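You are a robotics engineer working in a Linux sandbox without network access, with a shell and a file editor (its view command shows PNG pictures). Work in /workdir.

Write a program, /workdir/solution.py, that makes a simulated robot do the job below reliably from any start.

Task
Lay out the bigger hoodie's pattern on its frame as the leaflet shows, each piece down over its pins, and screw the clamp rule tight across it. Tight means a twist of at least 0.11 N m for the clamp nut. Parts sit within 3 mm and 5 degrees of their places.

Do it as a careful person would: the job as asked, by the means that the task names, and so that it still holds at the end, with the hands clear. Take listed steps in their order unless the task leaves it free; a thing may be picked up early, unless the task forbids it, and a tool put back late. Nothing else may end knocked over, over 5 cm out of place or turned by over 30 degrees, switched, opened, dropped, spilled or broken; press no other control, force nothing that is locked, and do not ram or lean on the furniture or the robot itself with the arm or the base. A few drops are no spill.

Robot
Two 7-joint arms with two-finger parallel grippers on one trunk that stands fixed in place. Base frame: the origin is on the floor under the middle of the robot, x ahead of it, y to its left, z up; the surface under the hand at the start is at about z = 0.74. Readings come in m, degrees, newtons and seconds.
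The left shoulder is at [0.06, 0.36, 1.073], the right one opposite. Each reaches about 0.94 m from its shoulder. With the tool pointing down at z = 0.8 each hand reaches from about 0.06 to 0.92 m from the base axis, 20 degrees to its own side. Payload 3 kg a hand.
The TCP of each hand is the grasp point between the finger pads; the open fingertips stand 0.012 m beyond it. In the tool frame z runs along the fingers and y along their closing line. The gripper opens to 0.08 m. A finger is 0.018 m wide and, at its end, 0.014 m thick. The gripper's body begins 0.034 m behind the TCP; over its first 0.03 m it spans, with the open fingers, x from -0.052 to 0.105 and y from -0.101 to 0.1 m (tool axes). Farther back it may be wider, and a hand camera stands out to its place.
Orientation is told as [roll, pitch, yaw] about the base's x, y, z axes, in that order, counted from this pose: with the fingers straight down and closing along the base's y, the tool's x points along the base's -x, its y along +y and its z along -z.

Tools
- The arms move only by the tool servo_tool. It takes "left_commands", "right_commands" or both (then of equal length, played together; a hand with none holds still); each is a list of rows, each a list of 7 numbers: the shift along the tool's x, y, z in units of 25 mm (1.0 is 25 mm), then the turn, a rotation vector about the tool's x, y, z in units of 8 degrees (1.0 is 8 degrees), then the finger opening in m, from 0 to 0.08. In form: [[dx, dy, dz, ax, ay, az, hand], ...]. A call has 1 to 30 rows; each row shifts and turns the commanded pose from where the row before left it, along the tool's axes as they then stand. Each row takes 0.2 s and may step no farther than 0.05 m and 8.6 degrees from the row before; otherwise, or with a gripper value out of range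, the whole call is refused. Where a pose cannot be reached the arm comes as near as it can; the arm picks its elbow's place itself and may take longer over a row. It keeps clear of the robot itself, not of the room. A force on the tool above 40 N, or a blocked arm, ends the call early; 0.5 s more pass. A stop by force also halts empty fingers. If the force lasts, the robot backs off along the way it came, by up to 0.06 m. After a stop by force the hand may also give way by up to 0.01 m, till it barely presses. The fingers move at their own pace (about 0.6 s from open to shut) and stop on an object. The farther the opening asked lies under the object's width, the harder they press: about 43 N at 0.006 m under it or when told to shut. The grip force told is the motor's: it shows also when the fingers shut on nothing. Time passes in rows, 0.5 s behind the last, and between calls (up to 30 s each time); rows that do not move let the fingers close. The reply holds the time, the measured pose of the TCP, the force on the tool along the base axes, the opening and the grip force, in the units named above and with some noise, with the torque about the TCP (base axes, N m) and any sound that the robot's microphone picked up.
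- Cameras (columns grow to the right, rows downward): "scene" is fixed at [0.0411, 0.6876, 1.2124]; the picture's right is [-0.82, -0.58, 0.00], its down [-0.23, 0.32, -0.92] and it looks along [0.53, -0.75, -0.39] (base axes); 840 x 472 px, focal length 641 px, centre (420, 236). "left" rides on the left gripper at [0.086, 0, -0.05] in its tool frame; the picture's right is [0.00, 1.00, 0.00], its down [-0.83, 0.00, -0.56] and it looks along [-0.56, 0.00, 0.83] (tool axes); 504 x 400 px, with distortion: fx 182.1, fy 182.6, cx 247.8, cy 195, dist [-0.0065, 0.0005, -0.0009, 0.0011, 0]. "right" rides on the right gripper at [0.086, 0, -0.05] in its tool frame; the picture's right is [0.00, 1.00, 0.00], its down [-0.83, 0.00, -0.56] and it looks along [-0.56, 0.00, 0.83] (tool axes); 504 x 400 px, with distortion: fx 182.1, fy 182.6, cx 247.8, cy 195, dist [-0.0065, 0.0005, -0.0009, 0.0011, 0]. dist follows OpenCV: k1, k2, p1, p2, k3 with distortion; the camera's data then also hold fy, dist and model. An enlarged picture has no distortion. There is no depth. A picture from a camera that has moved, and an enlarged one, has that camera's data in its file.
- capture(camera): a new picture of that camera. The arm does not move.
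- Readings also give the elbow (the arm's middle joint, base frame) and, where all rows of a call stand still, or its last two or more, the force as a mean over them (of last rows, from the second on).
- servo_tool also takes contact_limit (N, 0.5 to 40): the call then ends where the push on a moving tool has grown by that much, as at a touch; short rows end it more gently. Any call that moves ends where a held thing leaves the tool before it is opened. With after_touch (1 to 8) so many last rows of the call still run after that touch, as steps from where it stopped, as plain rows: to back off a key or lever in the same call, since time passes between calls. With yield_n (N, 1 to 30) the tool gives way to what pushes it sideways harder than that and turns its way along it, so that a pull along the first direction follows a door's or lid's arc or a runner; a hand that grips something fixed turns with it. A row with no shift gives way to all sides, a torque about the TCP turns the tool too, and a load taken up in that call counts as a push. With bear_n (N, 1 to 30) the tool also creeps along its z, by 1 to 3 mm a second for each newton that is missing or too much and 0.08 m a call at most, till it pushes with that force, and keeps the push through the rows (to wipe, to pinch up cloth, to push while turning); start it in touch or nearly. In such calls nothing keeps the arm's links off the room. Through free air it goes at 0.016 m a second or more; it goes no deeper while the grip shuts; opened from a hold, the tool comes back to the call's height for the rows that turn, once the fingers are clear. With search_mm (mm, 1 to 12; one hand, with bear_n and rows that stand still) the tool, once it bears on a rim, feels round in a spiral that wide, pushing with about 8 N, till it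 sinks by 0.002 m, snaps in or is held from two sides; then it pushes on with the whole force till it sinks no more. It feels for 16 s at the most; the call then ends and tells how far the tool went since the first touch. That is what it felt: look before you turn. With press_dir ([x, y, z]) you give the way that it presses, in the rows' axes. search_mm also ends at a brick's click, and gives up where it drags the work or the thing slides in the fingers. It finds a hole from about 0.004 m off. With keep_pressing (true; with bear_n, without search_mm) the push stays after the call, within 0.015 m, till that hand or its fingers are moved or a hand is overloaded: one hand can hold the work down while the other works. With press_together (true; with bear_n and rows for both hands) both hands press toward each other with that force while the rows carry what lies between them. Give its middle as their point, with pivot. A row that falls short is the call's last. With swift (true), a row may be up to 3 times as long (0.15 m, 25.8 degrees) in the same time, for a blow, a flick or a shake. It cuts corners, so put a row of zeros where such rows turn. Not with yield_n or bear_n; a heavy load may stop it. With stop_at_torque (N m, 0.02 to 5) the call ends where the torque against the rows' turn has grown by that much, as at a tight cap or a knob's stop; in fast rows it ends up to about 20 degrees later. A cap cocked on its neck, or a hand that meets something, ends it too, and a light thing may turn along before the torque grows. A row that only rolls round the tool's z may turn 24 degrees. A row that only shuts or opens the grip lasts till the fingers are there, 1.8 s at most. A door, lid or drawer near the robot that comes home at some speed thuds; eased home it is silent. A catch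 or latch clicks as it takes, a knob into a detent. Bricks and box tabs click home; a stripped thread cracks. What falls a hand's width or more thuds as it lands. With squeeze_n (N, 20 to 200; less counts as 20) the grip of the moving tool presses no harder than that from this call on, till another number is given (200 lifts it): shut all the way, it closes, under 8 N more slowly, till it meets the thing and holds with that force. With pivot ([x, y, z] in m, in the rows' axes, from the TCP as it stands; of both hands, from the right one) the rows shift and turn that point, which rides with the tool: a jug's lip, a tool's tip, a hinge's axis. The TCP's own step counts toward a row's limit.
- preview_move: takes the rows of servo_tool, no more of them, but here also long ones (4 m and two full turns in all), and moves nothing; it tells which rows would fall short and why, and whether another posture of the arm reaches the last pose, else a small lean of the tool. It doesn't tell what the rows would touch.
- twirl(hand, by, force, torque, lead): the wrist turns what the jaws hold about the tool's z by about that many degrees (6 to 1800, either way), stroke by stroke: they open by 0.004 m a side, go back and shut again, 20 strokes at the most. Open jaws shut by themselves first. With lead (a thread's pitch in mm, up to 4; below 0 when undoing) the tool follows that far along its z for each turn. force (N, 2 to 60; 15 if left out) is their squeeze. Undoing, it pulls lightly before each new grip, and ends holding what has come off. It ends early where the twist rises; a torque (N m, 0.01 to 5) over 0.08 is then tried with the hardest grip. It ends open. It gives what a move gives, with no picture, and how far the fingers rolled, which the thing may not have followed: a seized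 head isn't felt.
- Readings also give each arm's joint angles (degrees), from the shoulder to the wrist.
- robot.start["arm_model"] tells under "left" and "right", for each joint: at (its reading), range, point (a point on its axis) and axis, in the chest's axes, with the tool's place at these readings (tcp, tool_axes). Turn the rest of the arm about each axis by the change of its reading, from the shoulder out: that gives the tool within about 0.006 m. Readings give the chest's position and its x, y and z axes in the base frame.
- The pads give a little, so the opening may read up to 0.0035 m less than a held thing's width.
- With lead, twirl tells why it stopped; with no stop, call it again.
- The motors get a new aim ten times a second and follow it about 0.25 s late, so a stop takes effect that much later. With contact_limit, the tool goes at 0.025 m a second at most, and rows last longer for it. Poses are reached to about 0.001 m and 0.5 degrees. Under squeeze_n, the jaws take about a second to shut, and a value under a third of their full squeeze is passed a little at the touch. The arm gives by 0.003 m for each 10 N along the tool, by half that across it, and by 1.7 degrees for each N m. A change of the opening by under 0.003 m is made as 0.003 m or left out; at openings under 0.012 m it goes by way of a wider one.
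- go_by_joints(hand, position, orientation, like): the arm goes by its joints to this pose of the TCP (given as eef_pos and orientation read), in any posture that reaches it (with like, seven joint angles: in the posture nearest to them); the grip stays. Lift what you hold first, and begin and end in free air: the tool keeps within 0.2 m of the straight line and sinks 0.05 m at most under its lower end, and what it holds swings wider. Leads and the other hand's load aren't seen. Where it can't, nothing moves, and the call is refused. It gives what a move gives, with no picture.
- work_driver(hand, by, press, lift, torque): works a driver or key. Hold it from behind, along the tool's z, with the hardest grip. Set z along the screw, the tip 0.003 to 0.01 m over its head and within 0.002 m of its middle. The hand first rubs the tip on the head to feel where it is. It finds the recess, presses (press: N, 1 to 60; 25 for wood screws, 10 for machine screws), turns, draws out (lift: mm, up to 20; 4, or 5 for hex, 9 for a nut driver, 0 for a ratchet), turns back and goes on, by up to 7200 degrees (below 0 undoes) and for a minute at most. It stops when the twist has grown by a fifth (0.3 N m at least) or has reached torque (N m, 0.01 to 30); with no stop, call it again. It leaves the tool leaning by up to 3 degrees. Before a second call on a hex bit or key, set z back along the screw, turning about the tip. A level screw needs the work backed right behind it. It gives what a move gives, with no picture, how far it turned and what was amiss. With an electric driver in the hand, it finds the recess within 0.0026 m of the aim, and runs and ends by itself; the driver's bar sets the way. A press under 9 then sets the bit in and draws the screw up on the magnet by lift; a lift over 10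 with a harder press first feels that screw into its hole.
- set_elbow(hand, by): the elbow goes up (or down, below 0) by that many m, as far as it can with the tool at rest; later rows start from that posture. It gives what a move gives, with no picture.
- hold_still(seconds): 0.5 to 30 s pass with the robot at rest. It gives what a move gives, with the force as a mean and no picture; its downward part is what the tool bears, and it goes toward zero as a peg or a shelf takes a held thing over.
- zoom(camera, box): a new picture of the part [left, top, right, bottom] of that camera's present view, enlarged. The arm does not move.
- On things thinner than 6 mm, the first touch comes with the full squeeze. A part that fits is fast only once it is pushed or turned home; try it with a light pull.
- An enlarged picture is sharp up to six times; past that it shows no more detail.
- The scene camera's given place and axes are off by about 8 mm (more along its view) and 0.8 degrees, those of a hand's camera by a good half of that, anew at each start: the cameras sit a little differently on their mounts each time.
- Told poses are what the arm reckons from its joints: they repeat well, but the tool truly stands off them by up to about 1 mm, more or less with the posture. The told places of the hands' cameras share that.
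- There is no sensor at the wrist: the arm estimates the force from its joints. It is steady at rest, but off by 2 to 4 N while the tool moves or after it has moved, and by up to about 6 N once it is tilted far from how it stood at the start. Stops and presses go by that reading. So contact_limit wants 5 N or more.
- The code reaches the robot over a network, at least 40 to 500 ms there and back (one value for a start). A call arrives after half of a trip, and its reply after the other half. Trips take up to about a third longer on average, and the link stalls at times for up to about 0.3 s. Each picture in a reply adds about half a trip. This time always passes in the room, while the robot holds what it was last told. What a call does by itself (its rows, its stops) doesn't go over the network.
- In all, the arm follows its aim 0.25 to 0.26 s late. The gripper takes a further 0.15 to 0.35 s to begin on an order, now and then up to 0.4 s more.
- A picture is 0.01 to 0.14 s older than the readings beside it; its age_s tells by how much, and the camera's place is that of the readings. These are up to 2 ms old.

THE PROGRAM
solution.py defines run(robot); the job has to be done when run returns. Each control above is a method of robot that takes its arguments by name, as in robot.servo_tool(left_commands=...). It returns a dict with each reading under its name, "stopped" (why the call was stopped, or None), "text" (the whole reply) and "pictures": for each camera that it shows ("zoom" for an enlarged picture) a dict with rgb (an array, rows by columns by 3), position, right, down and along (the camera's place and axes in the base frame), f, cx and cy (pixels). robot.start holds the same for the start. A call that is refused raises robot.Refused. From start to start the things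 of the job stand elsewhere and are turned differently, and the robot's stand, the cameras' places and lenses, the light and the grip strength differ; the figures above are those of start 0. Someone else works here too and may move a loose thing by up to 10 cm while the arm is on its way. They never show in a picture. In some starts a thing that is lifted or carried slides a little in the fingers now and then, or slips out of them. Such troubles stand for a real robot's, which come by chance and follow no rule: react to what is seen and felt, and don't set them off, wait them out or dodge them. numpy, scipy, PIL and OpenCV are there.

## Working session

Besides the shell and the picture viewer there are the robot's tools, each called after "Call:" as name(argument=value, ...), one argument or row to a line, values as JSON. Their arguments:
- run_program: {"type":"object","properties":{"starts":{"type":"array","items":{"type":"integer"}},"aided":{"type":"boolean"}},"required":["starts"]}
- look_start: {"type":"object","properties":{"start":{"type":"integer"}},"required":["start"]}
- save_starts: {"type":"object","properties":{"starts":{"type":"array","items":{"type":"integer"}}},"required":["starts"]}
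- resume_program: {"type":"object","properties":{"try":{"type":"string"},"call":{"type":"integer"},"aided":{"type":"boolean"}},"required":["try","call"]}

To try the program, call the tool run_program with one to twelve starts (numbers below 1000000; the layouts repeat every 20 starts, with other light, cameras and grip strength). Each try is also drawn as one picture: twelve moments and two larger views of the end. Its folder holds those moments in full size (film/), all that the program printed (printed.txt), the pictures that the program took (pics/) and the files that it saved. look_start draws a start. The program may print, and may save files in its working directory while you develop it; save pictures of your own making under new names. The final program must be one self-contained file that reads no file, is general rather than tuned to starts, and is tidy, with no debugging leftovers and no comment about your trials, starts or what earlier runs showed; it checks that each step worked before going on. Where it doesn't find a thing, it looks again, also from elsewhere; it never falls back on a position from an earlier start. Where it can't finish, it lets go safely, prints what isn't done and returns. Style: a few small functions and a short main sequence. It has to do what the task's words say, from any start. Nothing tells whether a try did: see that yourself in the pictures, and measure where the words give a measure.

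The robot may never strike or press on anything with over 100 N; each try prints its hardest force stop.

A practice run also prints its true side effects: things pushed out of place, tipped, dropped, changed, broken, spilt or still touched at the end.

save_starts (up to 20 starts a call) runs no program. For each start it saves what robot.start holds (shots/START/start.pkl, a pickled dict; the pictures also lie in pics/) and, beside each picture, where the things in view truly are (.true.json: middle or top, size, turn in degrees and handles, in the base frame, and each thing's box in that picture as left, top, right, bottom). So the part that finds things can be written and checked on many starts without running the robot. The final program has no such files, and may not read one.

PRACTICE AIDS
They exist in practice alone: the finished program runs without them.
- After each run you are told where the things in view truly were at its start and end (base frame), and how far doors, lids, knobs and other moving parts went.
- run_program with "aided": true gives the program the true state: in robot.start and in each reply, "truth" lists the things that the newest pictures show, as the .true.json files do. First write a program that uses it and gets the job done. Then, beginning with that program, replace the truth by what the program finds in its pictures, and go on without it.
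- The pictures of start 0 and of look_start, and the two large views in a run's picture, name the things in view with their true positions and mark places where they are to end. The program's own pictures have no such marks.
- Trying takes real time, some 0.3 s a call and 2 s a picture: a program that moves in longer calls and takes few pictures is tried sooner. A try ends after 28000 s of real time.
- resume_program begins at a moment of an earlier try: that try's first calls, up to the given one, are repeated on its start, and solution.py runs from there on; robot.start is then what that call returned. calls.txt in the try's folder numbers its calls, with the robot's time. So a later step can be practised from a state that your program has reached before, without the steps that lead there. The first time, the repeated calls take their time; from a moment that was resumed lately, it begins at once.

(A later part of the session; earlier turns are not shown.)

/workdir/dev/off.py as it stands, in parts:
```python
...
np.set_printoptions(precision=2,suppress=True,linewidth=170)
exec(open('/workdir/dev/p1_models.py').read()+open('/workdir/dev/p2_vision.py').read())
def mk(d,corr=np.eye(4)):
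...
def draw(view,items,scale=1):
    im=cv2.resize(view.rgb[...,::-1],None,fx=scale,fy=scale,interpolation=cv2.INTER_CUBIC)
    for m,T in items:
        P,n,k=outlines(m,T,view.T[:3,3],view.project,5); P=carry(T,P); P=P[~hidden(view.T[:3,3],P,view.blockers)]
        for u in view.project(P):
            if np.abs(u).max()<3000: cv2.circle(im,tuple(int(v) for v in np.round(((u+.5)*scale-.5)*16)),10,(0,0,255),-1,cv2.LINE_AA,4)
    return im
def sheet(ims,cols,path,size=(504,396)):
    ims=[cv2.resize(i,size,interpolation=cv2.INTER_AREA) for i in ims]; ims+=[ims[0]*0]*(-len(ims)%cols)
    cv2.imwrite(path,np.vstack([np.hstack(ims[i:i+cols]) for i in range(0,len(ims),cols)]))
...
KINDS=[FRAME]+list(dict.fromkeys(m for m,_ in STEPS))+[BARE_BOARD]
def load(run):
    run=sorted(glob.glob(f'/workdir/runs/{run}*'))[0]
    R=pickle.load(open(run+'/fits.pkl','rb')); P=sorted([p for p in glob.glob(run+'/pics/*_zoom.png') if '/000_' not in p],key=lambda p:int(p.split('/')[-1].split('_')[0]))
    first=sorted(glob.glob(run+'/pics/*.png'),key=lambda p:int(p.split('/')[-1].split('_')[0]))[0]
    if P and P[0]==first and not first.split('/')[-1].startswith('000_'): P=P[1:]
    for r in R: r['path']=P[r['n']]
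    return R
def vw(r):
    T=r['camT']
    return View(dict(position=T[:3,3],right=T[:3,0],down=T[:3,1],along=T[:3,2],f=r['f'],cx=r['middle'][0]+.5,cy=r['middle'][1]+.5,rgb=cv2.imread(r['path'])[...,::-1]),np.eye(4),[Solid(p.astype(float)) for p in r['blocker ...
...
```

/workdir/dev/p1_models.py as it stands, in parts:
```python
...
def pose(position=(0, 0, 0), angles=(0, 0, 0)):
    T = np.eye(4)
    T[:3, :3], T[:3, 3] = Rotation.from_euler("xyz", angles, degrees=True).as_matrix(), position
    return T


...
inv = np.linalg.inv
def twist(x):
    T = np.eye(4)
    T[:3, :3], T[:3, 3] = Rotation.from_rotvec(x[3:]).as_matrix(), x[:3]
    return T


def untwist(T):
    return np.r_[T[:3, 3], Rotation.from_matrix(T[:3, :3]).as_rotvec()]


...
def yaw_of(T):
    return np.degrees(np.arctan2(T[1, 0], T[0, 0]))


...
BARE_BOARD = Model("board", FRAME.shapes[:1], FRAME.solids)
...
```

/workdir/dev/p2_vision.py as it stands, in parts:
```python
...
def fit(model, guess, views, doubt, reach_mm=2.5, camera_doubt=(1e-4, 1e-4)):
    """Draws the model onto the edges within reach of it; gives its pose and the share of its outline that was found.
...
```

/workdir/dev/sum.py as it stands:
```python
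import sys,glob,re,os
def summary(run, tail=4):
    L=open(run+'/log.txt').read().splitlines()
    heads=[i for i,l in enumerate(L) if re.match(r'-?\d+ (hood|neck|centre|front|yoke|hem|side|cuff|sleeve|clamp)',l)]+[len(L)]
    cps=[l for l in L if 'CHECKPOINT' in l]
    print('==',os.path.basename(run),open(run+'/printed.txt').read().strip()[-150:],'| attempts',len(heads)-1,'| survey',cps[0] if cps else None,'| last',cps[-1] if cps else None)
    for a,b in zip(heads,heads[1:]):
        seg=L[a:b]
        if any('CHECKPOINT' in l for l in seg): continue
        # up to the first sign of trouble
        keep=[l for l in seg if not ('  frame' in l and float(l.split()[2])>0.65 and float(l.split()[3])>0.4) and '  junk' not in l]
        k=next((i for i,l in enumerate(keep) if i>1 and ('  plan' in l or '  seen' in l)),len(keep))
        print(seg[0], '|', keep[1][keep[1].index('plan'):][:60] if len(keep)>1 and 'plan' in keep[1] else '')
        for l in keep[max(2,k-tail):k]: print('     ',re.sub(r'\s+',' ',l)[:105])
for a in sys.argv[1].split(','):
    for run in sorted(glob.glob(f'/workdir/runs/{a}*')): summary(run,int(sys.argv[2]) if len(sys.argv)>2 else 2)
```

Call:
run_program(
  starts=[9,8,12,19],
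)

```text
start 9: the program ran to its end; ended at 800 s after 714 calls; force stops 0; side effects: none; picture: runs/022_start9/film.png
truly, at the start (base frame, m): front piece middle [0.5, 0.265, 0.76], turned -86.0 degrees; front piece middle [0.68, -0.255, 0.76], turned -93.0 degrees; yoke piece middle [0.71, -0.34, 0.76], turned -78.0 degrees; yoke piece middle [0.62, 0.175, 0.76], turned -98.0 degrees; side panel middle [0.51, 0.195, 0.76], turned -93.0 degrees; side panel middle [0.463, -0.385, 0.76], turned 7.0 degrees; sleeve piece middle [0.51, -0.255, 0.76], turned -87.0 degrees; sleeve piece middle [0.63, 0.265, 0.76], turned -94.0 degrees; cuff piece middle [0.776, 0.341, 0.749], turned 168.0 degrees; cuff piece middle [0.585, -0.34, 0.76], turned -104.0 degrees; hood half middle [0.705, 0.185, 0.76], turned -75.0 degrees; hood half middle [0.595, -0.265, 0.76], turned -110.0 degrees; centre strip middle [0.5, -0.312, 0.76], turned -90.0 degrees; neck insert middle [0.647, -0.34, 0.76], turned -65.0 degrees; hood gusset middle [0.51, 0.15, 0.76], turned -85.0 degrees; hem band middle [0.476, -0.102, 0.76], turned -90.0 degrees
truly, at the end (base frame, m): front piece middle [0.583, -0.076, 0.774], turned -90.0 degrees; front piece middle [0.582, -0.005, 0.774], turned -90.0 degrees; yoke piece middle [0.652, -0.076, 0.774], turned -90.0 degrees; yoke piece middle [0.652, -0.005, 0.774], turned -89.0 degrees; side panel middle [0.582, 0.031, 0.774], turned -90.0 degrees; side panel middle [0.583, -0.112, 0.774], turned -90.0 degrees; sleeve piece middle [0.51, -0.255, 0.76], turned -87.0 degrees; sleeve piece middle [0.63, 0.265, 0.76], turned -94.0 degrees; cuff piece middle [0.471, 0.281, 0.758], turned 90.0 degrees; cuff piece middle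 [0.585, -0.34, 0.76], turned -104.0 degrees; hood half middle [0.701, -0.071, 0.774], turned -90.0 degrees; hood half middle [0.701, -0.009, 0.774], turned -90.0 degrees; centre strip middle [0.582, -0.04, 0.774], turned -90.0 degrees; neck insert middle [0.652, -0.04, 0.774], turned -90.0 degrees; hood gusset middle [0.7, -0.04, 0.774], turned -90.0 degrees; hem band middle [0.525, -0.04, 0.774], turned -90.0 degrees
Not done: the cuff is not laid

start 8: the program ran to its end; ended at 1519 s after 1083 calls; force stops 0; side effects: none; picture: runs/022_start8/film.png
truly, at the start (base frame, m): front piece middle [0.35, 0.265, 0.76], turned -86.0 degrees; front piece middle [0.53, -0.255, 0.76], turned -93.0 degrees; yoke piece middle [0.56, -0.34, 0.76], turned -78.0 degrees; yoke piece middle [0.426, 0.153, 0.76], turned -5.0 degrees; side panel middle [0.493, 0.374, 0.751], turned -73.0 degrees; side panel middle [0.402, -0.418, 0.757], turned 129.0 degrees; sleeve piece middle [0.36, -0.255, 0.76], turned -87.0 degrees; sleeve piece middle [0.48, 0.265, 0.76], turned -94.0 degrees; cuff piece middle [0.612, 0.298, 0.76], turned -24.0 degrees; cuff piece middle [0.435, -0.34, 0.76], turned -104.0 degrees; hood half middle [0.555, 0.185, 0.76], turned -75.0 degrees; hood half middle [0.445, -0.265, 0.76], turned -110.0 degrees; centre strip middle [0.35, -0.312, 0.76], turned -90.0 degrees; neck insert middle [0.497, -0.34, 0.76], turned -65.0 degrees; hood gusset middle [0.315, 0.184, 0.76], turned 154.0 degrees; hem band middle [0.326, -0.102, 0.76], turned -90.0 degrees
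truly, at the end (base frame, m): front piece middle [0.431, -0.075, 0.774], turned -89.0 degrees; front piece middle [0.43, -0.004, 0.774], turned -90.0 degrees; yoke piece middle [0.5, -0.075, 0.774], turned -90.0 degrees; yoke piece middle [0.5, -0.004, 0.774], turned -90.0 degrees; side panel middle [0.43, 0.032, 0.774], turned -90.0 degrees; side panel middle [0.431, -0.111, 0.774], turned -90.0 degrees; sleeve piece middle [0.455, -0.144, 0.774], turned -90.0 degrees; sleeve piece middle [0.454, 0.065, 0.774], turned -90.0 degrees; cuff piece middle [0.393, 0.065, 0.774], turned -90.0 degrees; cuff piece middle [0.394, -0.145, 0.774], turned -89.0 degrees; hood half middle [0.549, -0.07, 0.774], turned -90.0 degrees; hood half middle [0.549, -0.008, 0.774], turned -90.0 degrees; centre strip middle [0.431, -0.039, 0.774], turned -90.0 degrees; neck insert middle [0.5, -0.04, 0.774], turned -89.0 degrees; hood gusset middle [0.549, -0.039, 0.774], turned 91.0 degrees; hem band middle [0.373, -0.04, 0.774], turned -90.0 degrees
Done.

start 12: the program ran to its end; ended at 1655 s after 1004 calls; force stops 0; side effects: none; picture: runs/022_start12/film.png
truly, at the start (base frame, m): front piece middle [0.55, 0.315, 0.76], turned -86.0 degrees; front piece middle [0.73, -0.205, 0.76], turned -93.0 degrees; yoke piece middle [0.76, -0.29, 0.76], turned -78.0 degrees; yoke piece middle [0.67, 0.225, 0.76], turned -98.0 degrees; side panel middle [0.784, 0.364, 0.76], turned 173.0 degrees; side panel middle [0.513, -0.367, 0.756], turned -120.0 degrees; sleeve piece middle [0.56, -0.205, 0.76], turned -87.0 degrees; sleeve piece middle [0.68, 0.315, 0.76], turned -94.0 degrees; cuff piece middle [0.637, 0.432, 0.751], turned 96.0 degrees; cuff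 piece middle [0.635, -0.29, 0.76], turned -104.0 degrees; hood half middle [0.755, 0.235, 0.76], turned -75.0 degrees; hood half middle [0.645, -0.215, 0.76], turned -110.0 degrees; centre strip middle [0.55, -0.262, 0.76], turned -90.0 degrees; neck insert middle [0.697, -0.29, 0.76], turned -65.0 degrees; hood gusset middle [0.537, 0.239, 0.76], turned -61.0 degrees; hem band middle [0.526, -0.052, 0.76], turned -90.0 degrees
truly, at the end (base frame, m): front piece middle [0.631, -0.026, 0.774], turned -90.0 degrees; front piece middle [0.631, 0.045, 0.774], turned -91.0 degrees; yoke piece middle [0.7, -0.026, 0.774], turned -91.0 degrees; yoke piece middle [0.701, 0.045, 0.774], turned -90.0 degrees; side panel middle [0.631, 0.081, 0.774], turned -91.0 degrees; side panel middle [0.63, -0.062, 0.774], turned -90.0 degrees; sleeve piece middle [0.654, -0.095, 0.774], turned -90.0 degrees; sleeve piece middle [0.655, 0.114, 0.774], turned -91.0 degrees; cuff piece middle [0.594, 0.115, 0.774], turned 89.0 degrees; cuff piece middle [0.593, -0.095, 0.774], turned 90.0 degrees; hood half middle [0.749, -0.022, 0.774], turned -91.0 degrees; hood half middle [0.749, 0.04, 0.774], turned -90.0 degrees; centre strip middle [0.631, 0.01, 0.774], turned -91.0 degrees; neck insert middle [0.7, 0.009, 0.774], turned -90.0 degrees; hood gusset middle [0.749, 0.009, 0.774], turned -90.0 degrees; hem band middle [0.573, 0.01, 0.774], turned -90.0 degrees
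Done.

start 19: the program ran to its end; ended at 1414 s after 937 calls; force stops 0; side effects: none; picture: runs/022_start19/film.png
truly, at the start (base frame, m): front piece middle [0.5, 0.265, 0.76], turned -86.0 degrees; front piece middle [0.68, -0.255, 0.76], turned -93.0 degrees; yoke piece middle [0.71, -0.34, 0.76], turned -78.0 degrees; yoke piece middle [0.62, 0.175, 0.76], turned -98.0 degrees; side panel middle [0.414, 0.191, 0.756], turned -179.0 degrees; side panel middle [0.478, -0.394, 0.76], turned 26.0 degrees; sleeve piece middle [0.51, -0.255, 0.76], turned -87.0 degrees; sleeve piece middle [0.63, 0.265, 0.76], turned -94.0 degrees; cuff piece middle [0.715, 0.353, 0.751], turned -14.0 degrees; cuff piece middle [0.585, -0.34, 0.76], turned -104.0 degrees; hood half middle [0.705, 0.185, 0.76], turned -75.0 degrees; hood half middle [0.595, -0.265, 0.76], turned -110.0 degrees; centre strip middle [0.5, -0.312, 0.76], turned -90.0 degrees; neck insert middle [0.647, -0.34, 0.76], turned -65.0 degrees; hood gusset middle [0.475, 0.168, 0.76], turned 37.0 degrees; hem band middle [0.476, -0.102, 0.76], turned -90.0 degrees
truly, at the end (base frame, m): front piece middle [0.581, -0.076, 0.774], turned -90.0 degrees; front piece middle [0.581, -0.005, 0.774], turned -90.0 degrees; yoke piece middle [0.651, -0.076, 0.774], turned -90.0 degrees; yoke piece middle [0.651, -0.005, 0.774], turned -90.0 degrees; side panel middle [0.581, 0.031, 0.774], turned -90.0 degrees; side panel middle [0.581, -0.112, 0.774], turned -90.0 degrees; sleeve piece middle [0.606, -0.145, 0.774], turned -90.0 degrees; sleeve piece middle [0.605, 0.064, 0.774], turned -90.0 degrees; cuff piece middle [0.544, 0.064, 0.774], turned -90.0 degrees; cuff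 piece middle [0.544, -0.146, 0.774], turned -90.0 degrees; hood half middle [0.7, -0.072, 0.774], turned -90.0 degrees; hood half middle [0.7, -0.009, 0.774], turned -89.0 degrees; centre strip middle [0.581, -0.041, 0.774], turned -90.0 degrees; neck insert middle [0.65, -0.041, 0.774], turned -90.0 degrees; hood gusset middle [0.7, -0.04, 0.774], turned 90.0 degrees; hem band middle [0.524, -0.041, 0.774], turned -90.0 degrees
Done.
```

```bash
cd /workdir && ls -ld --time-style=full-iso runs/022* | awk '{print $7,$9}' && cp solution.py tmp/solution_022.py && python3 dev/sum.py 022 2 | cut -c1-150; awk '/CHECKPOINT laid/{f=1} f' runs/022_start19/log.txt | grep -v "  frame" | cut -c1-150
```

```text
02:50:58.274907539 runs/022_start12
02:48:28.742901232 runs/022_start19
02:49:54.338904842 runs/022_start8
02:28:55.154851732 runs/022_start9
== 022_start12 Done. | attempts 26 | survey 74 CHECKPOINT 0 call 147 | last 324 CHECKPOINT turned call 1003
94 centre strip 292.80 | plan 0.36 right ([-1.2 -0.2 0.2] [-0.0 -0.1 0.1])
      96 width 11.50 42.00
      97 held 0.47 [-1.4 1.8 0.4 0.2 -2.6 -0.0] [1.1 1.4 21.6] -1.40
201 cuff 738.40 | plan 0.57 right ([0.6 0.1 66.1] [0.0 0.1 80.1])
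      203 move failed right stopped in row 7 ( the held thing left the tool; the [-0.7 0.0 -1.2 -0.2 0.3 -0.2] 
      204 track 0.32 [1.8 -6.6 5.5 -4.5 -0.3 0.2]
208 cuff 780.40 | plan 4.01 right ([-0.1 16.1 92.3])
      210 both 0.85 [0.0 0.0 0.0 0.0 0.2 -0.0]
      210 width 11.20 42.00
215 cuff 818.30 | plan 2.82 right ([0.6 -15.8 179.6])
      217 both 0.88 [-0.7 -0.1 0.6 -0.0 0.3 -0.0]
      217 width 11.50 42.10
221 cuff 858.30 | plan 0.51 right ([-0.6 0.1 0.2] [-0.1 -0.1 90.2])
      223 move failed right stopped in row 16 : the held thing left the tool; th [-0.3 -0.3 -0.1 -0.1 -0.2 0.0]
      224 track 0.47 [-2.6 -9.6 4.7 -0.1 0.7 -0.1]
234 cuff 893.90 | plan 2.45 right ([-0.4 -15.2 169.7])
      236 both 0.89 [-0.3 -0.0 0.2 0.0 0.3 -0.0]
      236 width 11.50 42.00
276 clamp nut 1069.70 | plan 0.57 left ([-5.6 -27.3 11.1])
      278 both 0.98 [-0.1 0.0 -0.0 -0.1 0.3 0.5]
      278 width 22.50 42.20
== 022_start19 Done. | attempts 20 | survey 77 CHECKPOINT 0 call 151 | last 313 CHECKPOINT turned call 936
155 yoke 477.60 | plan 0.77 left ([0.0 -0.0 -118.2] [0.0 0.1 -110.1])
      169 move failed left stopped in row 8 (the force on the tool changed by a [1.3 -0.0 -7.4 0.1 0.1 0.2] (-1
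      169 down [0.4 0.1 7.7 0.6 0.3 -0.1] (0.20 -0.80 0.90)
== 022_start8 Done. | attempts 23 | survey 80 CHECKPOINT 0 call 155 | last 336 CHECKPOINT turned call 1082
188 side panel 614.50 | plan 0.38 right ([0.3 8.2 -91.1] [0.1 -0.1 50.2])
      204 move failed right stopped in row 9 ( the force on the tool changed by [-0.7 -1.2 -3.7 -0.1 0.2 -0.1] 
      204 down [0.6 0.0 3.2 0.0 -0.1 0.1] (-1.10 0.40 2.10)
206 side panel 684.70 | plan 0.26 right ([0.4 0.4 -9.7] [0.2 -0.1 40.1])
      215 track 0.97 [0.1 -0.4 0.3 -11.6 0.6 -0.1]
      216 lies [1.7 3.5 8.8 -12.7 0.3 -0.2]
216 side panel 720.20 | plan 0.46 right ([-7.9 9.9 49.2] [0.1 0.0 50.1])
      232 move failed right stopped in row 9 ( the force on the tool changed by [-1.2 -0.9 -3.3 -0.1 0.1 0.2] (
      232 down [1.0 0.6 3.8 0.1 0.1 -0.1] (-2.20 -0.10 1.40)
298 clamp nut 1013.80 | plan 0.71 right ([-7.6 5.6 8.5])
      300 both 0.96 [0.1 0.0 0.4 -0.2 -1.0 -1.1]
      300 width 22.60 36.80
== 022_start9 Not done: the cuff is not laid | attempts 22 | survey 65 CHECKPOINT 0 call 130 | last 167 CHECKPOINT 12 call 472
167 cuff 592.90 | plan 4.96 left ([-0.4 16.4 78.2])
      169 both 0.88 [-0.3 -0.1 0.2 -0.0 -0.1 -0.1]
      169 width 11.50 44.40
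175 cuff 639.60 | 
      176 move failed left None [67.5 80.1 73.4 0.4 -17.4 0.0] (-95.30 -24.90 82.40 146.90 -119.40 -32.70 118.4
      177 move failed left None [49.2 120.2 -35.2 0.6 -17.3 0.4] (-96.00 -25.00 83.40 146.60 -119.30 -32.90 118
180 cuff 650.60 | 
      181 move failed left None [65.4 77.3 74.4 0.7 -17.3 0.9] (-96.40 -24.80 83.70 146.40 -119.30 -33.00 117.9
      182 move failed left None [47.5 117.6 -34.5 0.7 -17.2 0.9] (-96.30 -25.00 84.20 146.40 -119.00 -32.90 118
223 cuff 746.10 | 
      224 move failed left None [58.6 75.3 65.0 2.4 -17.9 3.1] (-97.00 -21.80 84.00 144.60 -121.90 -33.00 117.8
      225 move failed left None [40.5 116.1 -42.0 2.4 -17.9 3.0] (-97.50 -21.60 85.00 144.70 -121.40 -32.60 117
226 cuff 753.40 | 
      227 move failed left None [58.7 75.1 66.5 2.4 -17.9 3.1] (-97.20 -21.70 84.30 144.80 -121.70 -32.80 117.5
      228 move failed left None [40.5 116.1 -41.3 2.4 -17.9 3.1] (-97.60 -21.70 85.20 144.70 -121.30 -32.50 117
229 cuff 760.80 | 
      230 move failed left None [58.3 75.3 66.4 2.4 -17.9 3.1] (-97.30 -21.20 84.50 144.60 -122.40 -32.50 118.1
      231 move failed left None [40.7 116.9 -42.0 2.6 -17.5 3.0] (-98.40 -21.60 85.80 144.20 -122.20 -32.90 118
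232 cuff 768.30 | 
      233 move failed left None [58.4 74.7 66.4 2.5 -17.5 3.0] (-97.90 -21.80 85.10 144.30 -122.40 -33.20 118.5
      234 move failed left None [40.8 114.7 -40.5 2.6 -17.4 3.0] (-98.40 -21.70 86.20 144.40 -121.80 -32.80 118
235 cuff 775.70 | 
      236 move failed left None [58.5 74.5 67.3 2.6 -17.5 3.0] (-98.20 -21.70 85.40 144.30 -122.10 -33.10 118.2
      237 move failed left None [40.5 113.8 -40.1 2.6 -17.4 3.0] (-98.50 -21.80 86.40 144.40 -121.60 -32.70 118
238 cuff 783.10 | 
      238 move failed left None [58.4 73.6 68.0 2.6 -17.4 3.5] (-98.60 -21.60 85.90 144.30 -122.00 -33.00 117.6
      239 move failed left None [43.1 115.7 -47.9 2.7 -17.4 3.5] (-98.90 -21.50 86.80 144.50 -121.50 -32.60 117
242 cuff 791.70 | 
      243 move failed left None [57.5 70.4 70.9 2.4 -17.0 3.5] (-99.50 -22.60 87.30 144.00 -121.50 -33.40 118.0
      244 move failed left None [39.8 110.5 -36.5 2.4 -17.0 3.5] (-99.70 -22.60 88.20 144.10 -121.00 -33.10 118
287 CHECKPOINT laid call 847
289   nut 0.99 [-0.1 -0.1 0.0] gap 6.44 [-0.1 -0.2 -0.1 0.6 0.1 0.5]
289   twirl 3.00 1080.00 7 None -173.40 [2.7 -1.5 1.1 0.1 0.6 7.0] 1044.10
291   nut 0.98 [-0.2 -0.2 -0.0] gap 3.40 [-0.2 -0.2 -0.1 0.7 0.3 4.0]
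291   twirl 2.60 937.00 7 None -33.40 [0.5 -0.2 2.8 -0.5 0.6 4.7] 1115.00
293   nut 0.98 [-0.2 -0.2 -0.0] gap 0.78 [-0.2 -0.2 -0.1 0.6 0.2 -2.1]
293 CHECKPOINT first down call 868
295   nut 0.99 [0.0 -0.0 -0.1] gap 6.30 [0.1 -0.1 0.0 -0.4 -0.5 -0.1]
295   twirl 3.00 1040.00 7 None -138.60 [-0.6 0.8 3.8 -0.3 -0.5 2.3] 1195.40
297   nut 0.99 [-0.1 0.0 -0.1] gap 3.28 [0.0 -0.3 0.2 -0.3 -0.5 -4.6]
297   twirl 3.00 1040.00 7 None -136.50 [-0.1 0.4 2.3 -0.5 -0.3 3.7] 1269.80
299   nut 0.97 [-0.1 0.0 -0.0] gap 0.38 [0.1 -0.3 0.3 -0.4 -0.6 -4.7]
299   twirl 1.38 144.00 4 the twist at the wrist rose to the torque asked for 8.60 [-0.2 0.5 0.9 0.5 -0.3 0.1] 1306.00
301   nut 0.96 [-0.0 0.0 0.1] gap 0.04 [0.1 -0.2 0.3 -0.2 -0.4 -4.0]
301 turned 6.18
301 CHECKPOINT turned call 899
303   nut 0.98 [-0.1 -0.2 0.2] gap 0.94 [-0.1 -0.2 -0.0 0.6 0.1 -2.0]
303   twirl 1.94 121.00 3 the twist at the wrist rose to the torque asked for -54.90 [-0.0 -0.7 0.8 0.2 -0.2 7.6] 1343.30
305   nut 0.96 [-0.2 -0.2 -0.1] gap 0.53 [-0.3 -0.2 -0.2 0.6 0.3 2.5]
305 turned 0.34
305 CHECKPOINT turned call 911
307   nut 0.95 [0.1 -0.0 -0.0] gap 0.01 [0.2 -0.3 0.4 -0.5 -0.4 -2.7]
307   twirl 1.01 18.00 2 the twist at the wrist rose to the torque asked for -20.50 [-0.5 0.2 0.1 -0.0 -0.1 0.3] 1374.40
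309   nut 0.94 [-0.0 0.0 -0.1] gap -0.10 [0.1 -0.3 0.3 -0.3 -0.5 -3.8]
309 turned 0.05
309 CHECKPOINT turned call 924
311   nut 0.96 [-0.1 -0.1 0.0] gap 0.56 [-0.1 -0.2 -0.1 0.7 0.2 2.3]
311   twirl 1.56 2.00 2 the twist at the wrist rose to the torque asked for -0.70 [0.1 -0.0 -0.4 -0.1 0.2 0.6] 1403.50
313   nut 0.97 [-0.2 -0.2 -0.1] gap 0.44 [-0.2 -0.1 -0.2 0.6 0.1 1.8]
313 turned 0.01
313 CHECKPOINT turned call 936
```

View /workdir/runs/022_start19/film.png

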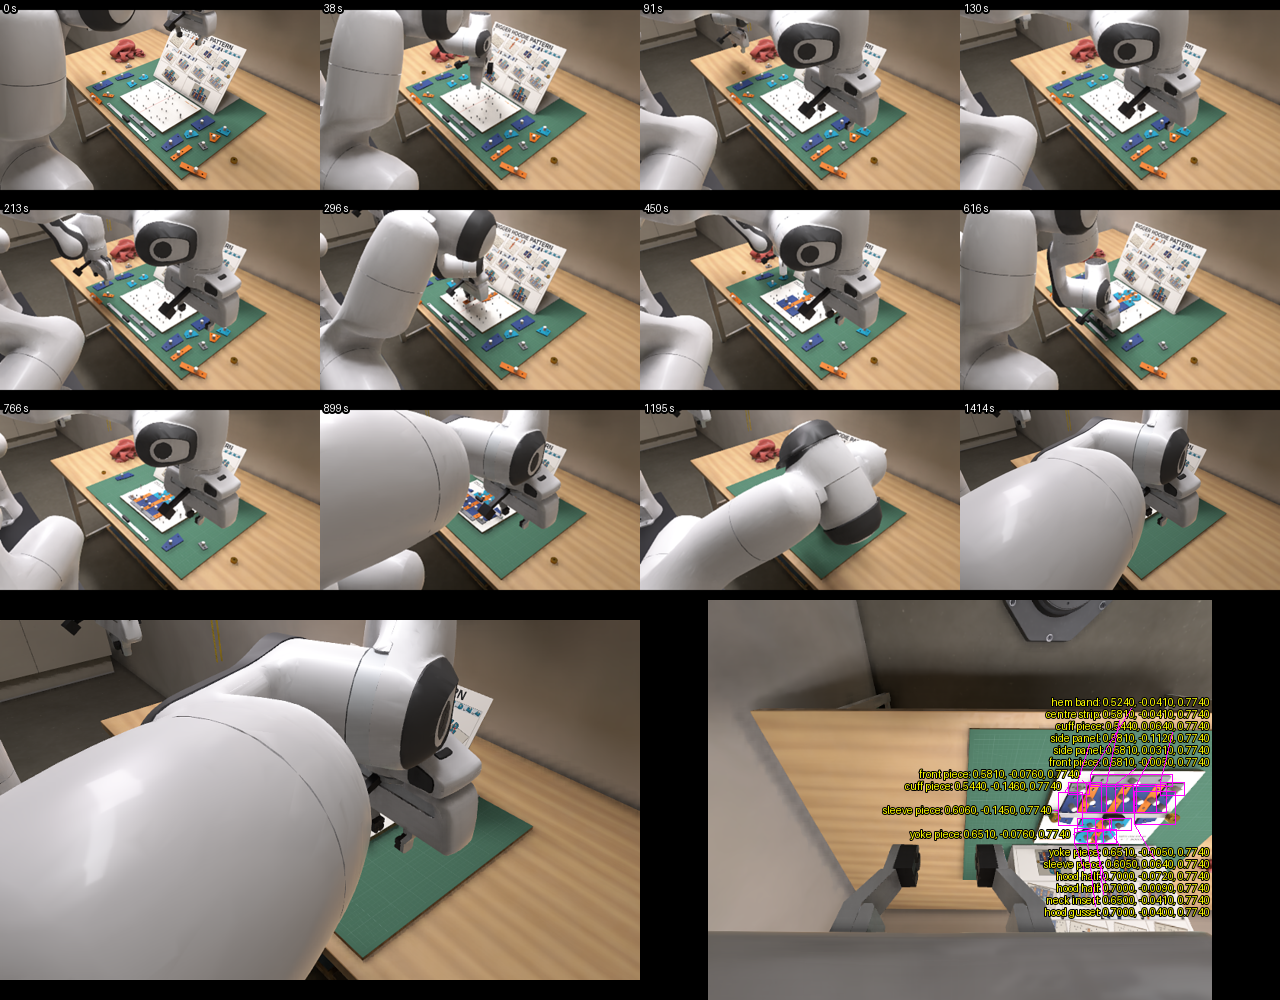

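```bash
cd /workdir && awk '$1>=155 && $1<=169' runs/022_start19/log.txt | cut -c1-110 | grep -v CHECK | grep -v "move failed"; echo; awk '$1>=188 && $1<=196' runs/022_start8/log.txt | cut -c1-110 | grep -v CHECK| grep -v "move failed"; python3 -c "
import sys; sys.path.insert(0,'dev')
from off import *
ims=[]
for run,n in [('022_start19',160),('022_start19',161),('022_start8',193),('022_start8',215),('022_start12',97),('022_start12',96)]:
    R=load(run); rs=[r for r in R if r['n']==n]; r=max(rs,key=lambda r:r['q']) if rs[-1]['kind'] else rs[-1]
    ims.append(draw(vw(r),[(KINDS[r['kind']],r['T'])],1.4))
sheet(ims,2,'tmp/a.png',(700,555))"
```

```text
155   frame 0.98 0.89 [-0.1 0.3 0.0 -0.0 0.0 -0.0]
155   lies [0.1 -0.3 0.1 0.2 0.1 -0.3]
155 yoke 477.60
155   plan 0.77 left ([0.0 -0.0 -118.2] [0.0 0.1 -110.1])
156   track 0.99 [-0.0 -0.3 -0.3 0.0 -0.1 0.1]
157   track 0.93 [-0.2 0.1 -0.1 -0.1 0.3 -0.3]
157   both  0.94 [-0.1 -0.1 -0.2 -0.2 0.1 -0.0]
157   width 11.50 33.30
158   held 0.93 [1.0 0.1 0.3 1.4 -1.1 -0.1] [0.7 0.4 22.6] -0.76
159   frame 1.00 0.87 [-0.5 -0.2 -0.2 0.0 -0.0 -0.0]
159   miss [1.3 0.5 1.5]
160   held 0.86 [0.1 0.6 -0.1 0.5 1.0 -0.8] [0.8 0.2 22.5] -0.88
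161   frame 1.00 0.86 [0.1 -0.0 -0.3 0.1 -0.0 0.0]
161   miss [0.7 0.4 0.7]
162   held 0.92 [0.1 0.6 0.3 -0.1 -0.2 0.1] [0.8 0.2 22.5] -0.88
163   frame 0.99 0.85 [0.0 0.1 0.1 -0.0 0.0 0.0]
163   miss [0.3 0.2 0.9]
163   down [0.2 -0.2 7.7 -0.6 -0.3 0.2] (-0.30 0.20 2.20)
164   held 0.88 [0.0 0.0 -0.1 -0.1 0.5 -0.3] [0.7 0.2 22.6] -0.75
165   frame 0.99 0.84 [0.2 -0.0 -0.1 -0.0 -0.0 0.0]
165   miss [0.4 0.1 0.5]
165   down [0.2 0.1 6.6 -0.1 0.8 -0.2] (-0.10 0.60 1.10)
166   held 0.88 [-0.0 -0.2 0.1 -1.5 0.5 -0.5] [0.2 0.2 22.7] -0.35
167   frame 1.00 0.85 [-0.2 -0.3 -0.2 -0.0 -0.0 -0.0]
167   miss [0.9 0.4 0.9]
168   held 0.89 [0.0 0.1 0.6 0.3 -0.0 0.0] [0.3 0.2 22.7] -0.40
169   frame 0.99 0.81 [-0.1 0.1 0.1 0.0 -0.0 0.0]
169   miss [0.1 0.5 0.6]
169   down [0.4 0.1 7.7 0.6 0.3 -0.1] (0.20 -0.80 0.90)
169   plan 0.02 left ([1.0 0.4 0.0])

188   frame 0.98 0.91 [0.0 -0.1 -0.1 0.0 -0.0 -0.0]
188   lies [-0.4 -0.2 0.7 -0.3 0.5 -0.3]
188 side panel 614.50
188   plan 0.38 right ([0.3 8.2 -91.1] [0.1 -0.1 50.2])
189   track 0.98 [0.5 -0.4 0.5 0.3 0.0 0.1]
190   track 0.93 [-0.3 -0.3 0.3 -0.3 -0.1 0.0]
190   both  0.95 [0.0 0.0 -0.1 0.1 -0.2 -0.1]
190   width 11.40 36.10
191   held 0.76 [-0.1 -0.7 0.4 -0.7 0.3 -1.7] [0.3 -0.5 22.4] -0.26
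192   frame 0.97 0.88 [1.5 1.0 1.0 -0.1 0.0 -0.1]
192   miss [2.0 3.1 1.2]
193   held 0.90 [-0.1 -0.2 0.2 0.1 0.1 0.5] [0.0 -0.4 22.4] -0.02
194   frame 0.94 0.49 [0.4 1.3 4.2 -1.2 -1.0 0.3]
194   miss [0.8 1.6 6.2]
195   held 0.86 [-0.4 0.5 0.2 0.2 -0.2 -0.0] [-0.1 -0.4 22.4] 0.12
196   frame 0.92 0.46 [-0.2 0.2 0.1 -0.1 -0.0 -0.0]
196   miss [0.2 0.2 0.3]
196   down [-0.0 -0.5 3.7 -0.1 0.1 -0.1] (-1.40 1.10 1.30)
```

View /workdir/tmp/a.png

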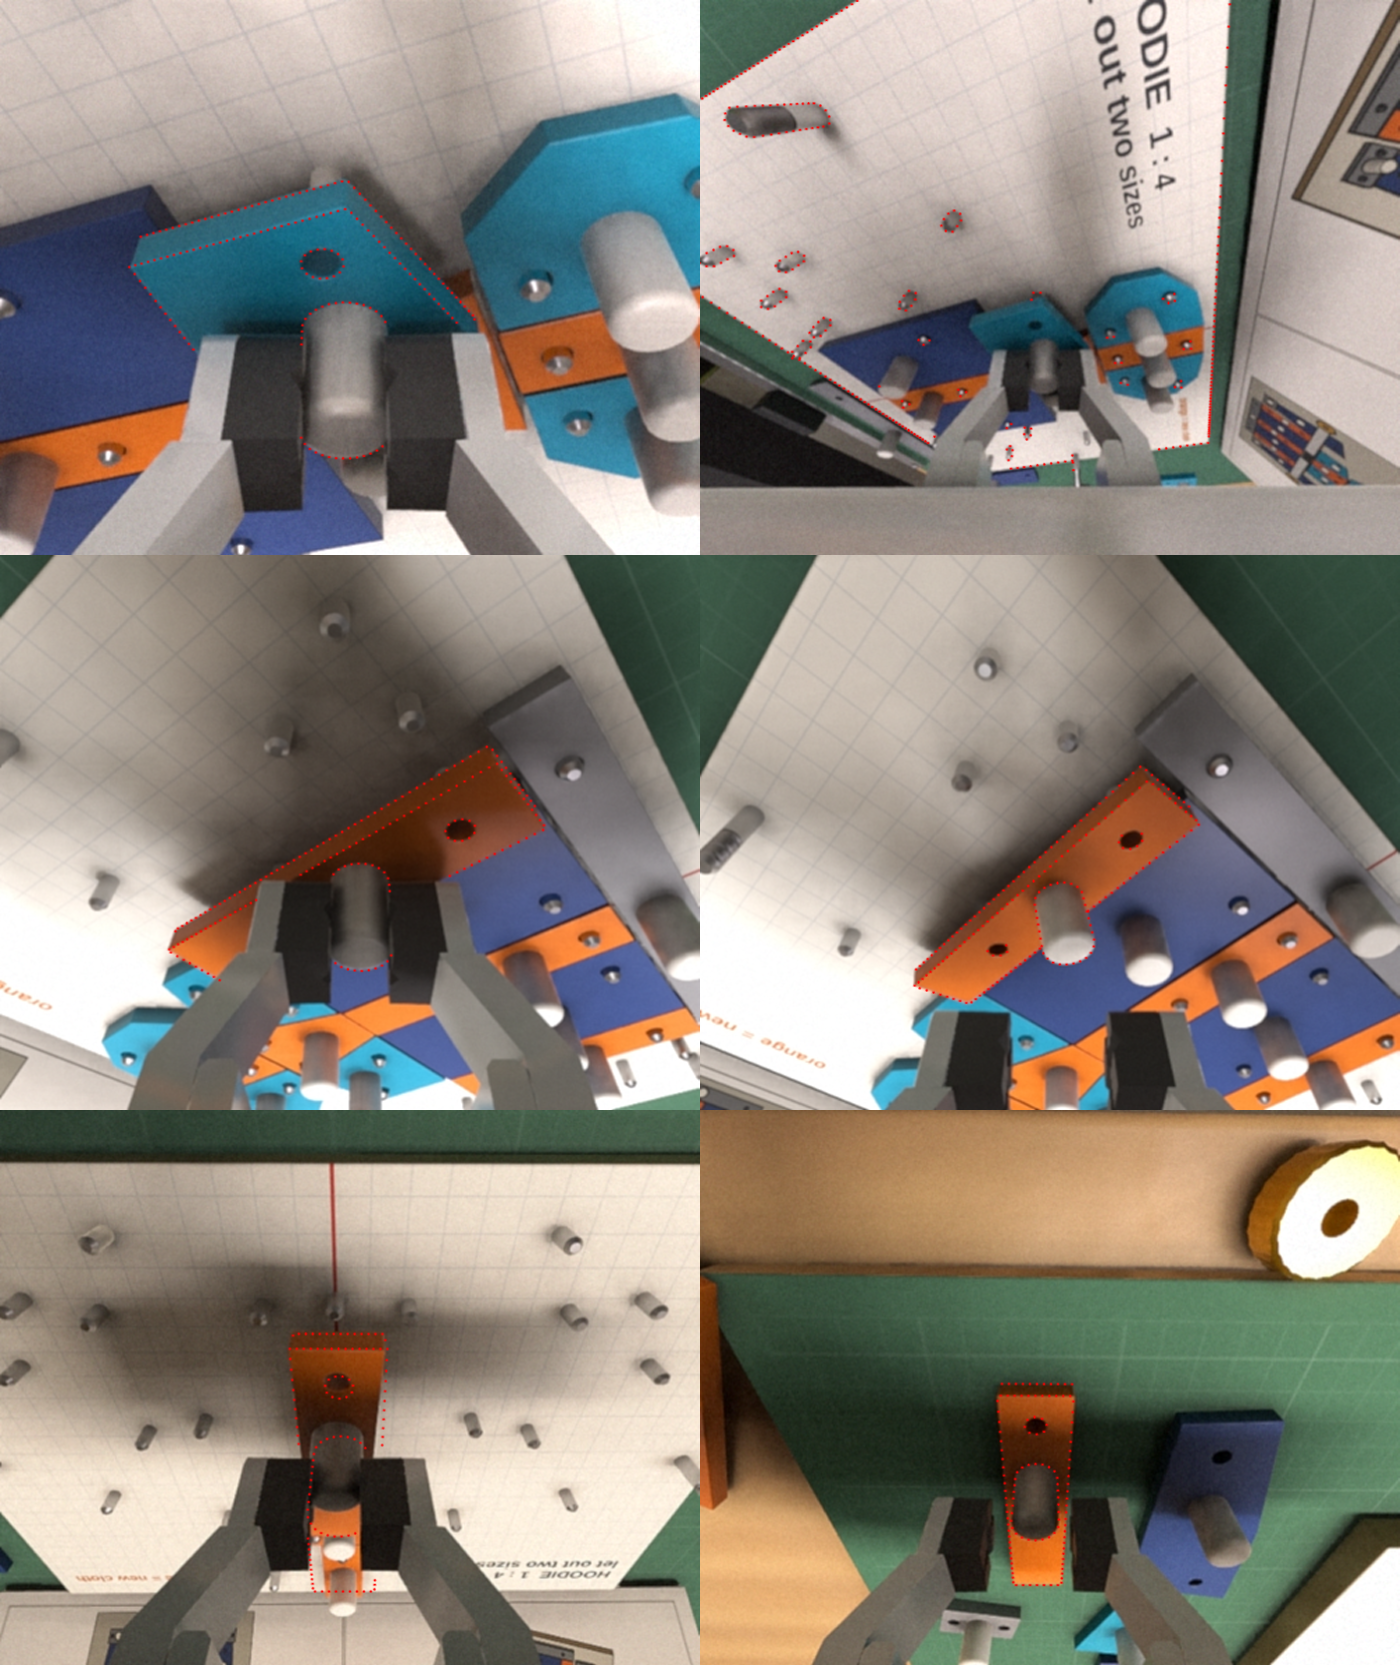

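```bash
cd /workdir && cat > dev/t19.py <<'P'
import sys; sys.path.insert(0,'/workdir/dev')
from off import *
U=np.repeat([1000,57.3],3); rng=np.random.default_rng(0)
def A(F,v):
    T,_=fit(BARE_BOARD,F,[v],(3,.5),14); T,o=fit(BARE_BOARD,T,[v],(3,.5),4); return fit(FRAME,T,[v],(3,1.5),1.5)
def B(F,v):
    T,_=fit(FRAME,F,[v],(3,.5),4); return fit(FRAME,T,[v],(3,1.5),1.5)
ims=[]
for run in sys.argv[1:]:
    R=load(run); qs=[]
    for n in sorted({r['n'] for r in R if KINDS[r['kind']] is BARE_BOARD}):
        rs=[r for r in R if r['n']==n and KINDS[r['kind']] in (BARE_BOARD,FRAME)]; qs.append(rs[-1]['q'])
        if rs[-1]['q']<0.66:
            v=vw(rs[0]); F=rs[0]['guess']; (Ta,qa),(Tb,qb)=A(F,v),B(F,v)
            print(run,n,f"{rs[-1]['q']:.2f} A {qa:.2f}",(untwist(inv(F)@Ta)*U).round(1),f'B {qb:.2f}',(untwist(inv(F)@Tb)*U).round(1))
            if len(ims)<2: ims.append(draw(v,[(FRAME,rs[-1]['T'])],1.5))
    print(run,len(qs),np.percentile(qs,[0,5,25,50]))
sheet(ims,2,'/workdir/tmp/a.png',(756,600))
P
python3 dev/t19.py 022_start8 022_start12 022_start19 022_start9 | cut -c1-150
```

```text
022_start8 194 0.49 A 0.48 [ 0.4  1.2  4.1 -1.2 -1.   0.3] B 0.87 [-0.1 -0.1  0.1 -0.1 -0.   0. ]
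022_start8 196 0.46 A 0.46 [-0.2  0.2  0.1 -0.1 -0.  -0. ] B 0.46 [-0.2  0.2  0.1 -0.1  0.  -0. ]
022_start8 198 0.47 A 0.47 [-0.   0.2  0.1 -0.   0.1  0. ] B 0.47 [-0.   0.2  0.1  0.   0.1 -0. ]
022_start8 200 0.47 A 0.48 [ 0.1 -0.2 -0.3  0.   0.  -0. ] B 0.47 [ 0.1 -0.2 -0.3 -0.   0.  -0. ]
022_start8 202 0.44 A 0.45 [-0.1  0.2  0.2  0.   0.  -0. ] B 0.46 [-0.1  0.1  0.1  0.   0.  -0. ]
022_start8 204 0.47 A 0.47 [ 0.  -0.   0.2 -0.   0.   0. ] B 0.46 [ 0.  -0.   0.2 -0.   0.1  0. ]
022_start8 212 0.46 A 0.46 [ 0.6  2.6  3.9 -1.7 -0.1  0.1] B 0.87 [ 0.2  0.2 -0.  -0.1  0.1  0. ]
022_start8 214 0.42 A 0.41 [-0.2  0.6  0.5 -0.2  0.  -0. ] B 0.41 [-0.2  0.6  0.5 -0.2  0.  -0. ]
022_start8 224 0.47 A 0.47 [ 0.5  1.6  4.1 -1.2 -0.9  0.2] B 0.90 [-0.   0.1  0.1  0.  -0.1 -0. ]
022_start8 226 0.44 A 0.44 [-0.   0.2 -0.  -0.1  0.   0. ] B 0.45 [-0.   0.2  0.  -0.1  0.   0. ]
022_start8 228 0.44 A 0.45 [-0.1 -0.2 -0.1 -0.1  0.1 -0. ] B 0.43 [-0.1 -0.2  0.  -0.1  0.1 -0. ]
022_start8 230 0.43 A 0.43 [ 0.   0.2  0.3  0.  -0.   0. ] B 0.43 [ 0.1  0.2  0.4 -0.   0.   0. ]
022_start8 232 0.41 A 0.41 [ 0.2  0.2 -0.1  0.  -0.1 -0. ] B 0.43 [ 0.3  0.3 -0.   0.  -0.1 -0. ]
022_start8 106 [0.41 0.45 0.78 0.86]
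022_start12 91 [0.7  0.74 0.79 0.86]
022_start19 271 0.62 A 0.65 [ 0.   0.1 -0.3  0.2 -0.1  0. ] B 0.64 [ 0.   0.1 -0.3  0.1 -0.   0. ]
022_start19 275 0.65 A 0.66 [-0.2  0.4  1.1 -0.4  0.1  0. ] B 0.65 [-0.1  0.4  1.1 -0.4  0.1  0. ]
022_start19 281 0.66 A 0.66 [-0.  -0.1 -0.2 -0.   0.2  0. ] B 0.62 [-0.  -0.1 -0.1  0.1  0.1 -0. ]
022_start19 283 0.63 A 0.64 [ 0.1 -0.1  0.5  0.3  0.  -0. ] B 0.63 [ 0.1 -0.1  0.4  0.3  0.  -0. ]
022_start19 302 0.65 A 0.65 [-0.4  0.6 -1.2  0.  -0.   0. ] B 0.65 [-0.3  0.6 -1.1  0.  -0.  -0. ]
022_start19 304 0.63 A 0.65 [ 0.1 -0.   0.3  0.   0.  -0. ] B 0.66 [ 0.1 -0.   0.3  0.   0.  -0. ]
022_start19 100 [0.62 0.66 0.77 0.84]
022_start9 42 [0.8  0.84 0.88 0.9 ]
```

View /workdir/tmp/a.png

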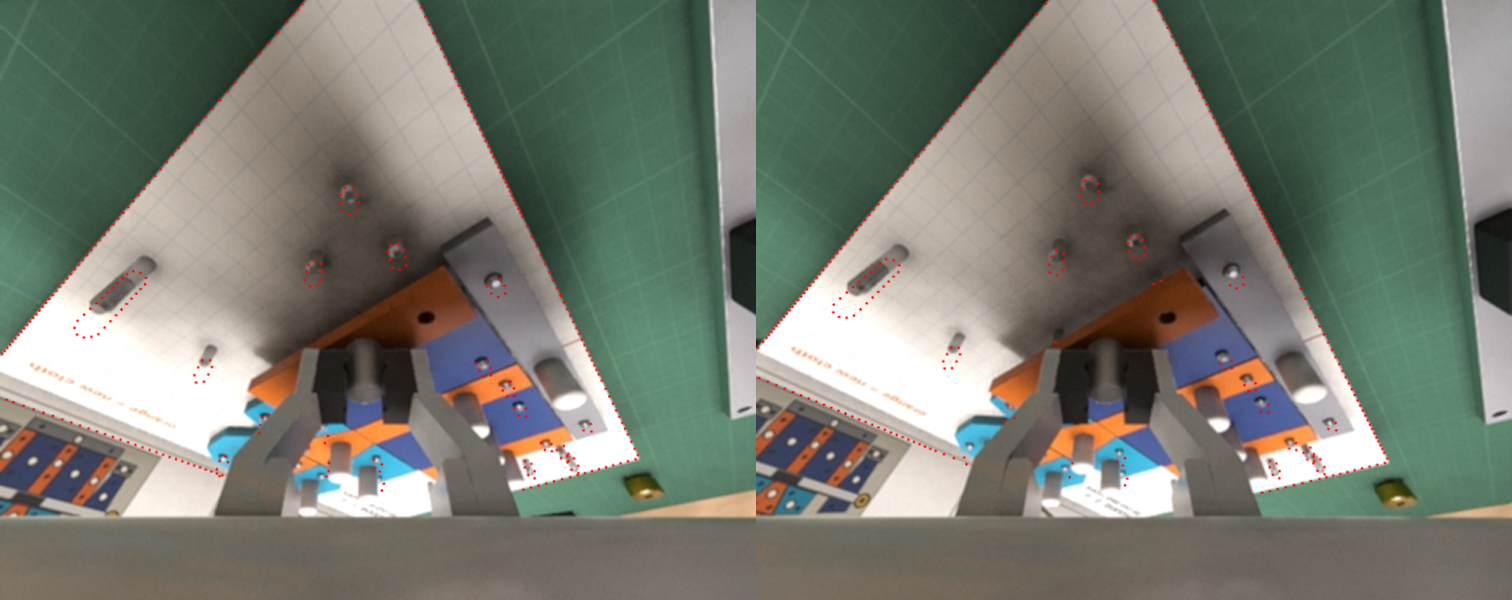

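```bash
cd /workdir && cat > dev/t20.py <<'P'
import sys; sys.path.insert(0,'/workdir/dev')
from off import *
U=np.repeat([1000,57.3],3); rng=np.random.default_rng(0)
def new(F,v):
    level=pose(F[:3,3],(0,0,yaw_of(F)))
    def outline(reach):
        return fit(BARE_BOARD,fit(BARE_BOARD,level,[v],(3,3,3,.03,.03,.5),reach)[0],[v],(3,.3),3)[0]
    starts=[fit(FRAME,F,[v],(3,.5),4)[0],outline(14),outline(6)]
    return max((fit(FRAME,T,[v],(3,1.5),1.5) for T in starts),key=lambda i:i[1])
def new2(F,v):
    level=pose(F[:3,3],(0,0,yaw_of(F)))
    starts=[F]+[fit(BARE_BOARD,level,[v],(3,3,3,.03,.03,.5),r)[0] for r in (6,14)]
    return max((fit(FRAME,T,[v],(3,1.5),3) for T in starts),key=lambda i:i[1])
def new3(F,v):
    level=pose(F[:3,3],(0,0,yaw_of(F)))
    starts=[F]+[fit(BARE_BOARD,level,[v],(3,3,3,.03,.03,.5),r)[0] for r in (6,14)]
    T,_=max((fit(FRAME,T,[v],(3,1.5),3) for T in starts),key=lambda i:i[1])
    return fit(FRAME,T,[v],(3,1.5),1.5)
res={f:[] for f in (new,new2,new3)}; tm={f:0 for f in res}
for run in sys.argv[1:]:
    R=load(run); good=None
    ns=sorted({r['n'] for r in R if KINDS[r['kind']] is BARE_BOARD})
    for i,n in enumerate(ns):
        rs=[r for r in R if r['n']==n and KINDS[r['kind']] in (BARE_BOARD,FRAME)]
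        bad=rs[-1]['q']<0.55
        if not bad: good=rs[-1]['T']
        if n<20 or not (bad or i%5==0): continue
        v=vw(rs[0]); ref,q0=fit(FRAME,good,[v],(3,1.5),2)
        for k in range(2):
            F=ref@twist(rng.normal(size=6)*[2.5,2.5,2,.25,.25,.3]/U)
            for f in res:
                t=time.time(); T,q=f(F,v); tm[f]+=time.time()-t; res[f].append((np.abs(untwist(inv(ref)@T)*U)[:3].max(),q,q0))
for f,L in res.items():
    L=np.array(L); print(f.__name__,len(L),'t',round(tm[f]/len(L),2),'err pct',np.percentile(L[:,0],[50,90,97]),'bad',L[L[:,0]>0.8].round(2).tolist()[:8],'minq good',L[L[:,0]<=.8,1].min().round(2))
P
python3 dev/t20.py 022_start8 022_start19 019_start1| cut -c1-300
```

```text
new 176 t 0.52 err pct [0.01 0.04 0.15] bad [[3.65, 0.41, 0.74], [3.73, 0.87, 0.82], [3.92, 0.88, 0.82]] minq good 0.65
new2 176 t 0.36 err pct [0.01 0.04 0.19] bad [[2.17, 0.68, 0.64], [4.54, 0.33, 0.74], [3.69, 0.83, 0.82], [3.79, 0.87, 0.82]] minq good 0.65
new3 176 t 0.44 err pct [0.01 0.03 0.14] bad [[1.57, 0.63, 0.64], [5.52, 0.32, 0.74], [3.95, 0.87, 0.82], [3.9, 0.85, 0.82]] minq good 0.63
```

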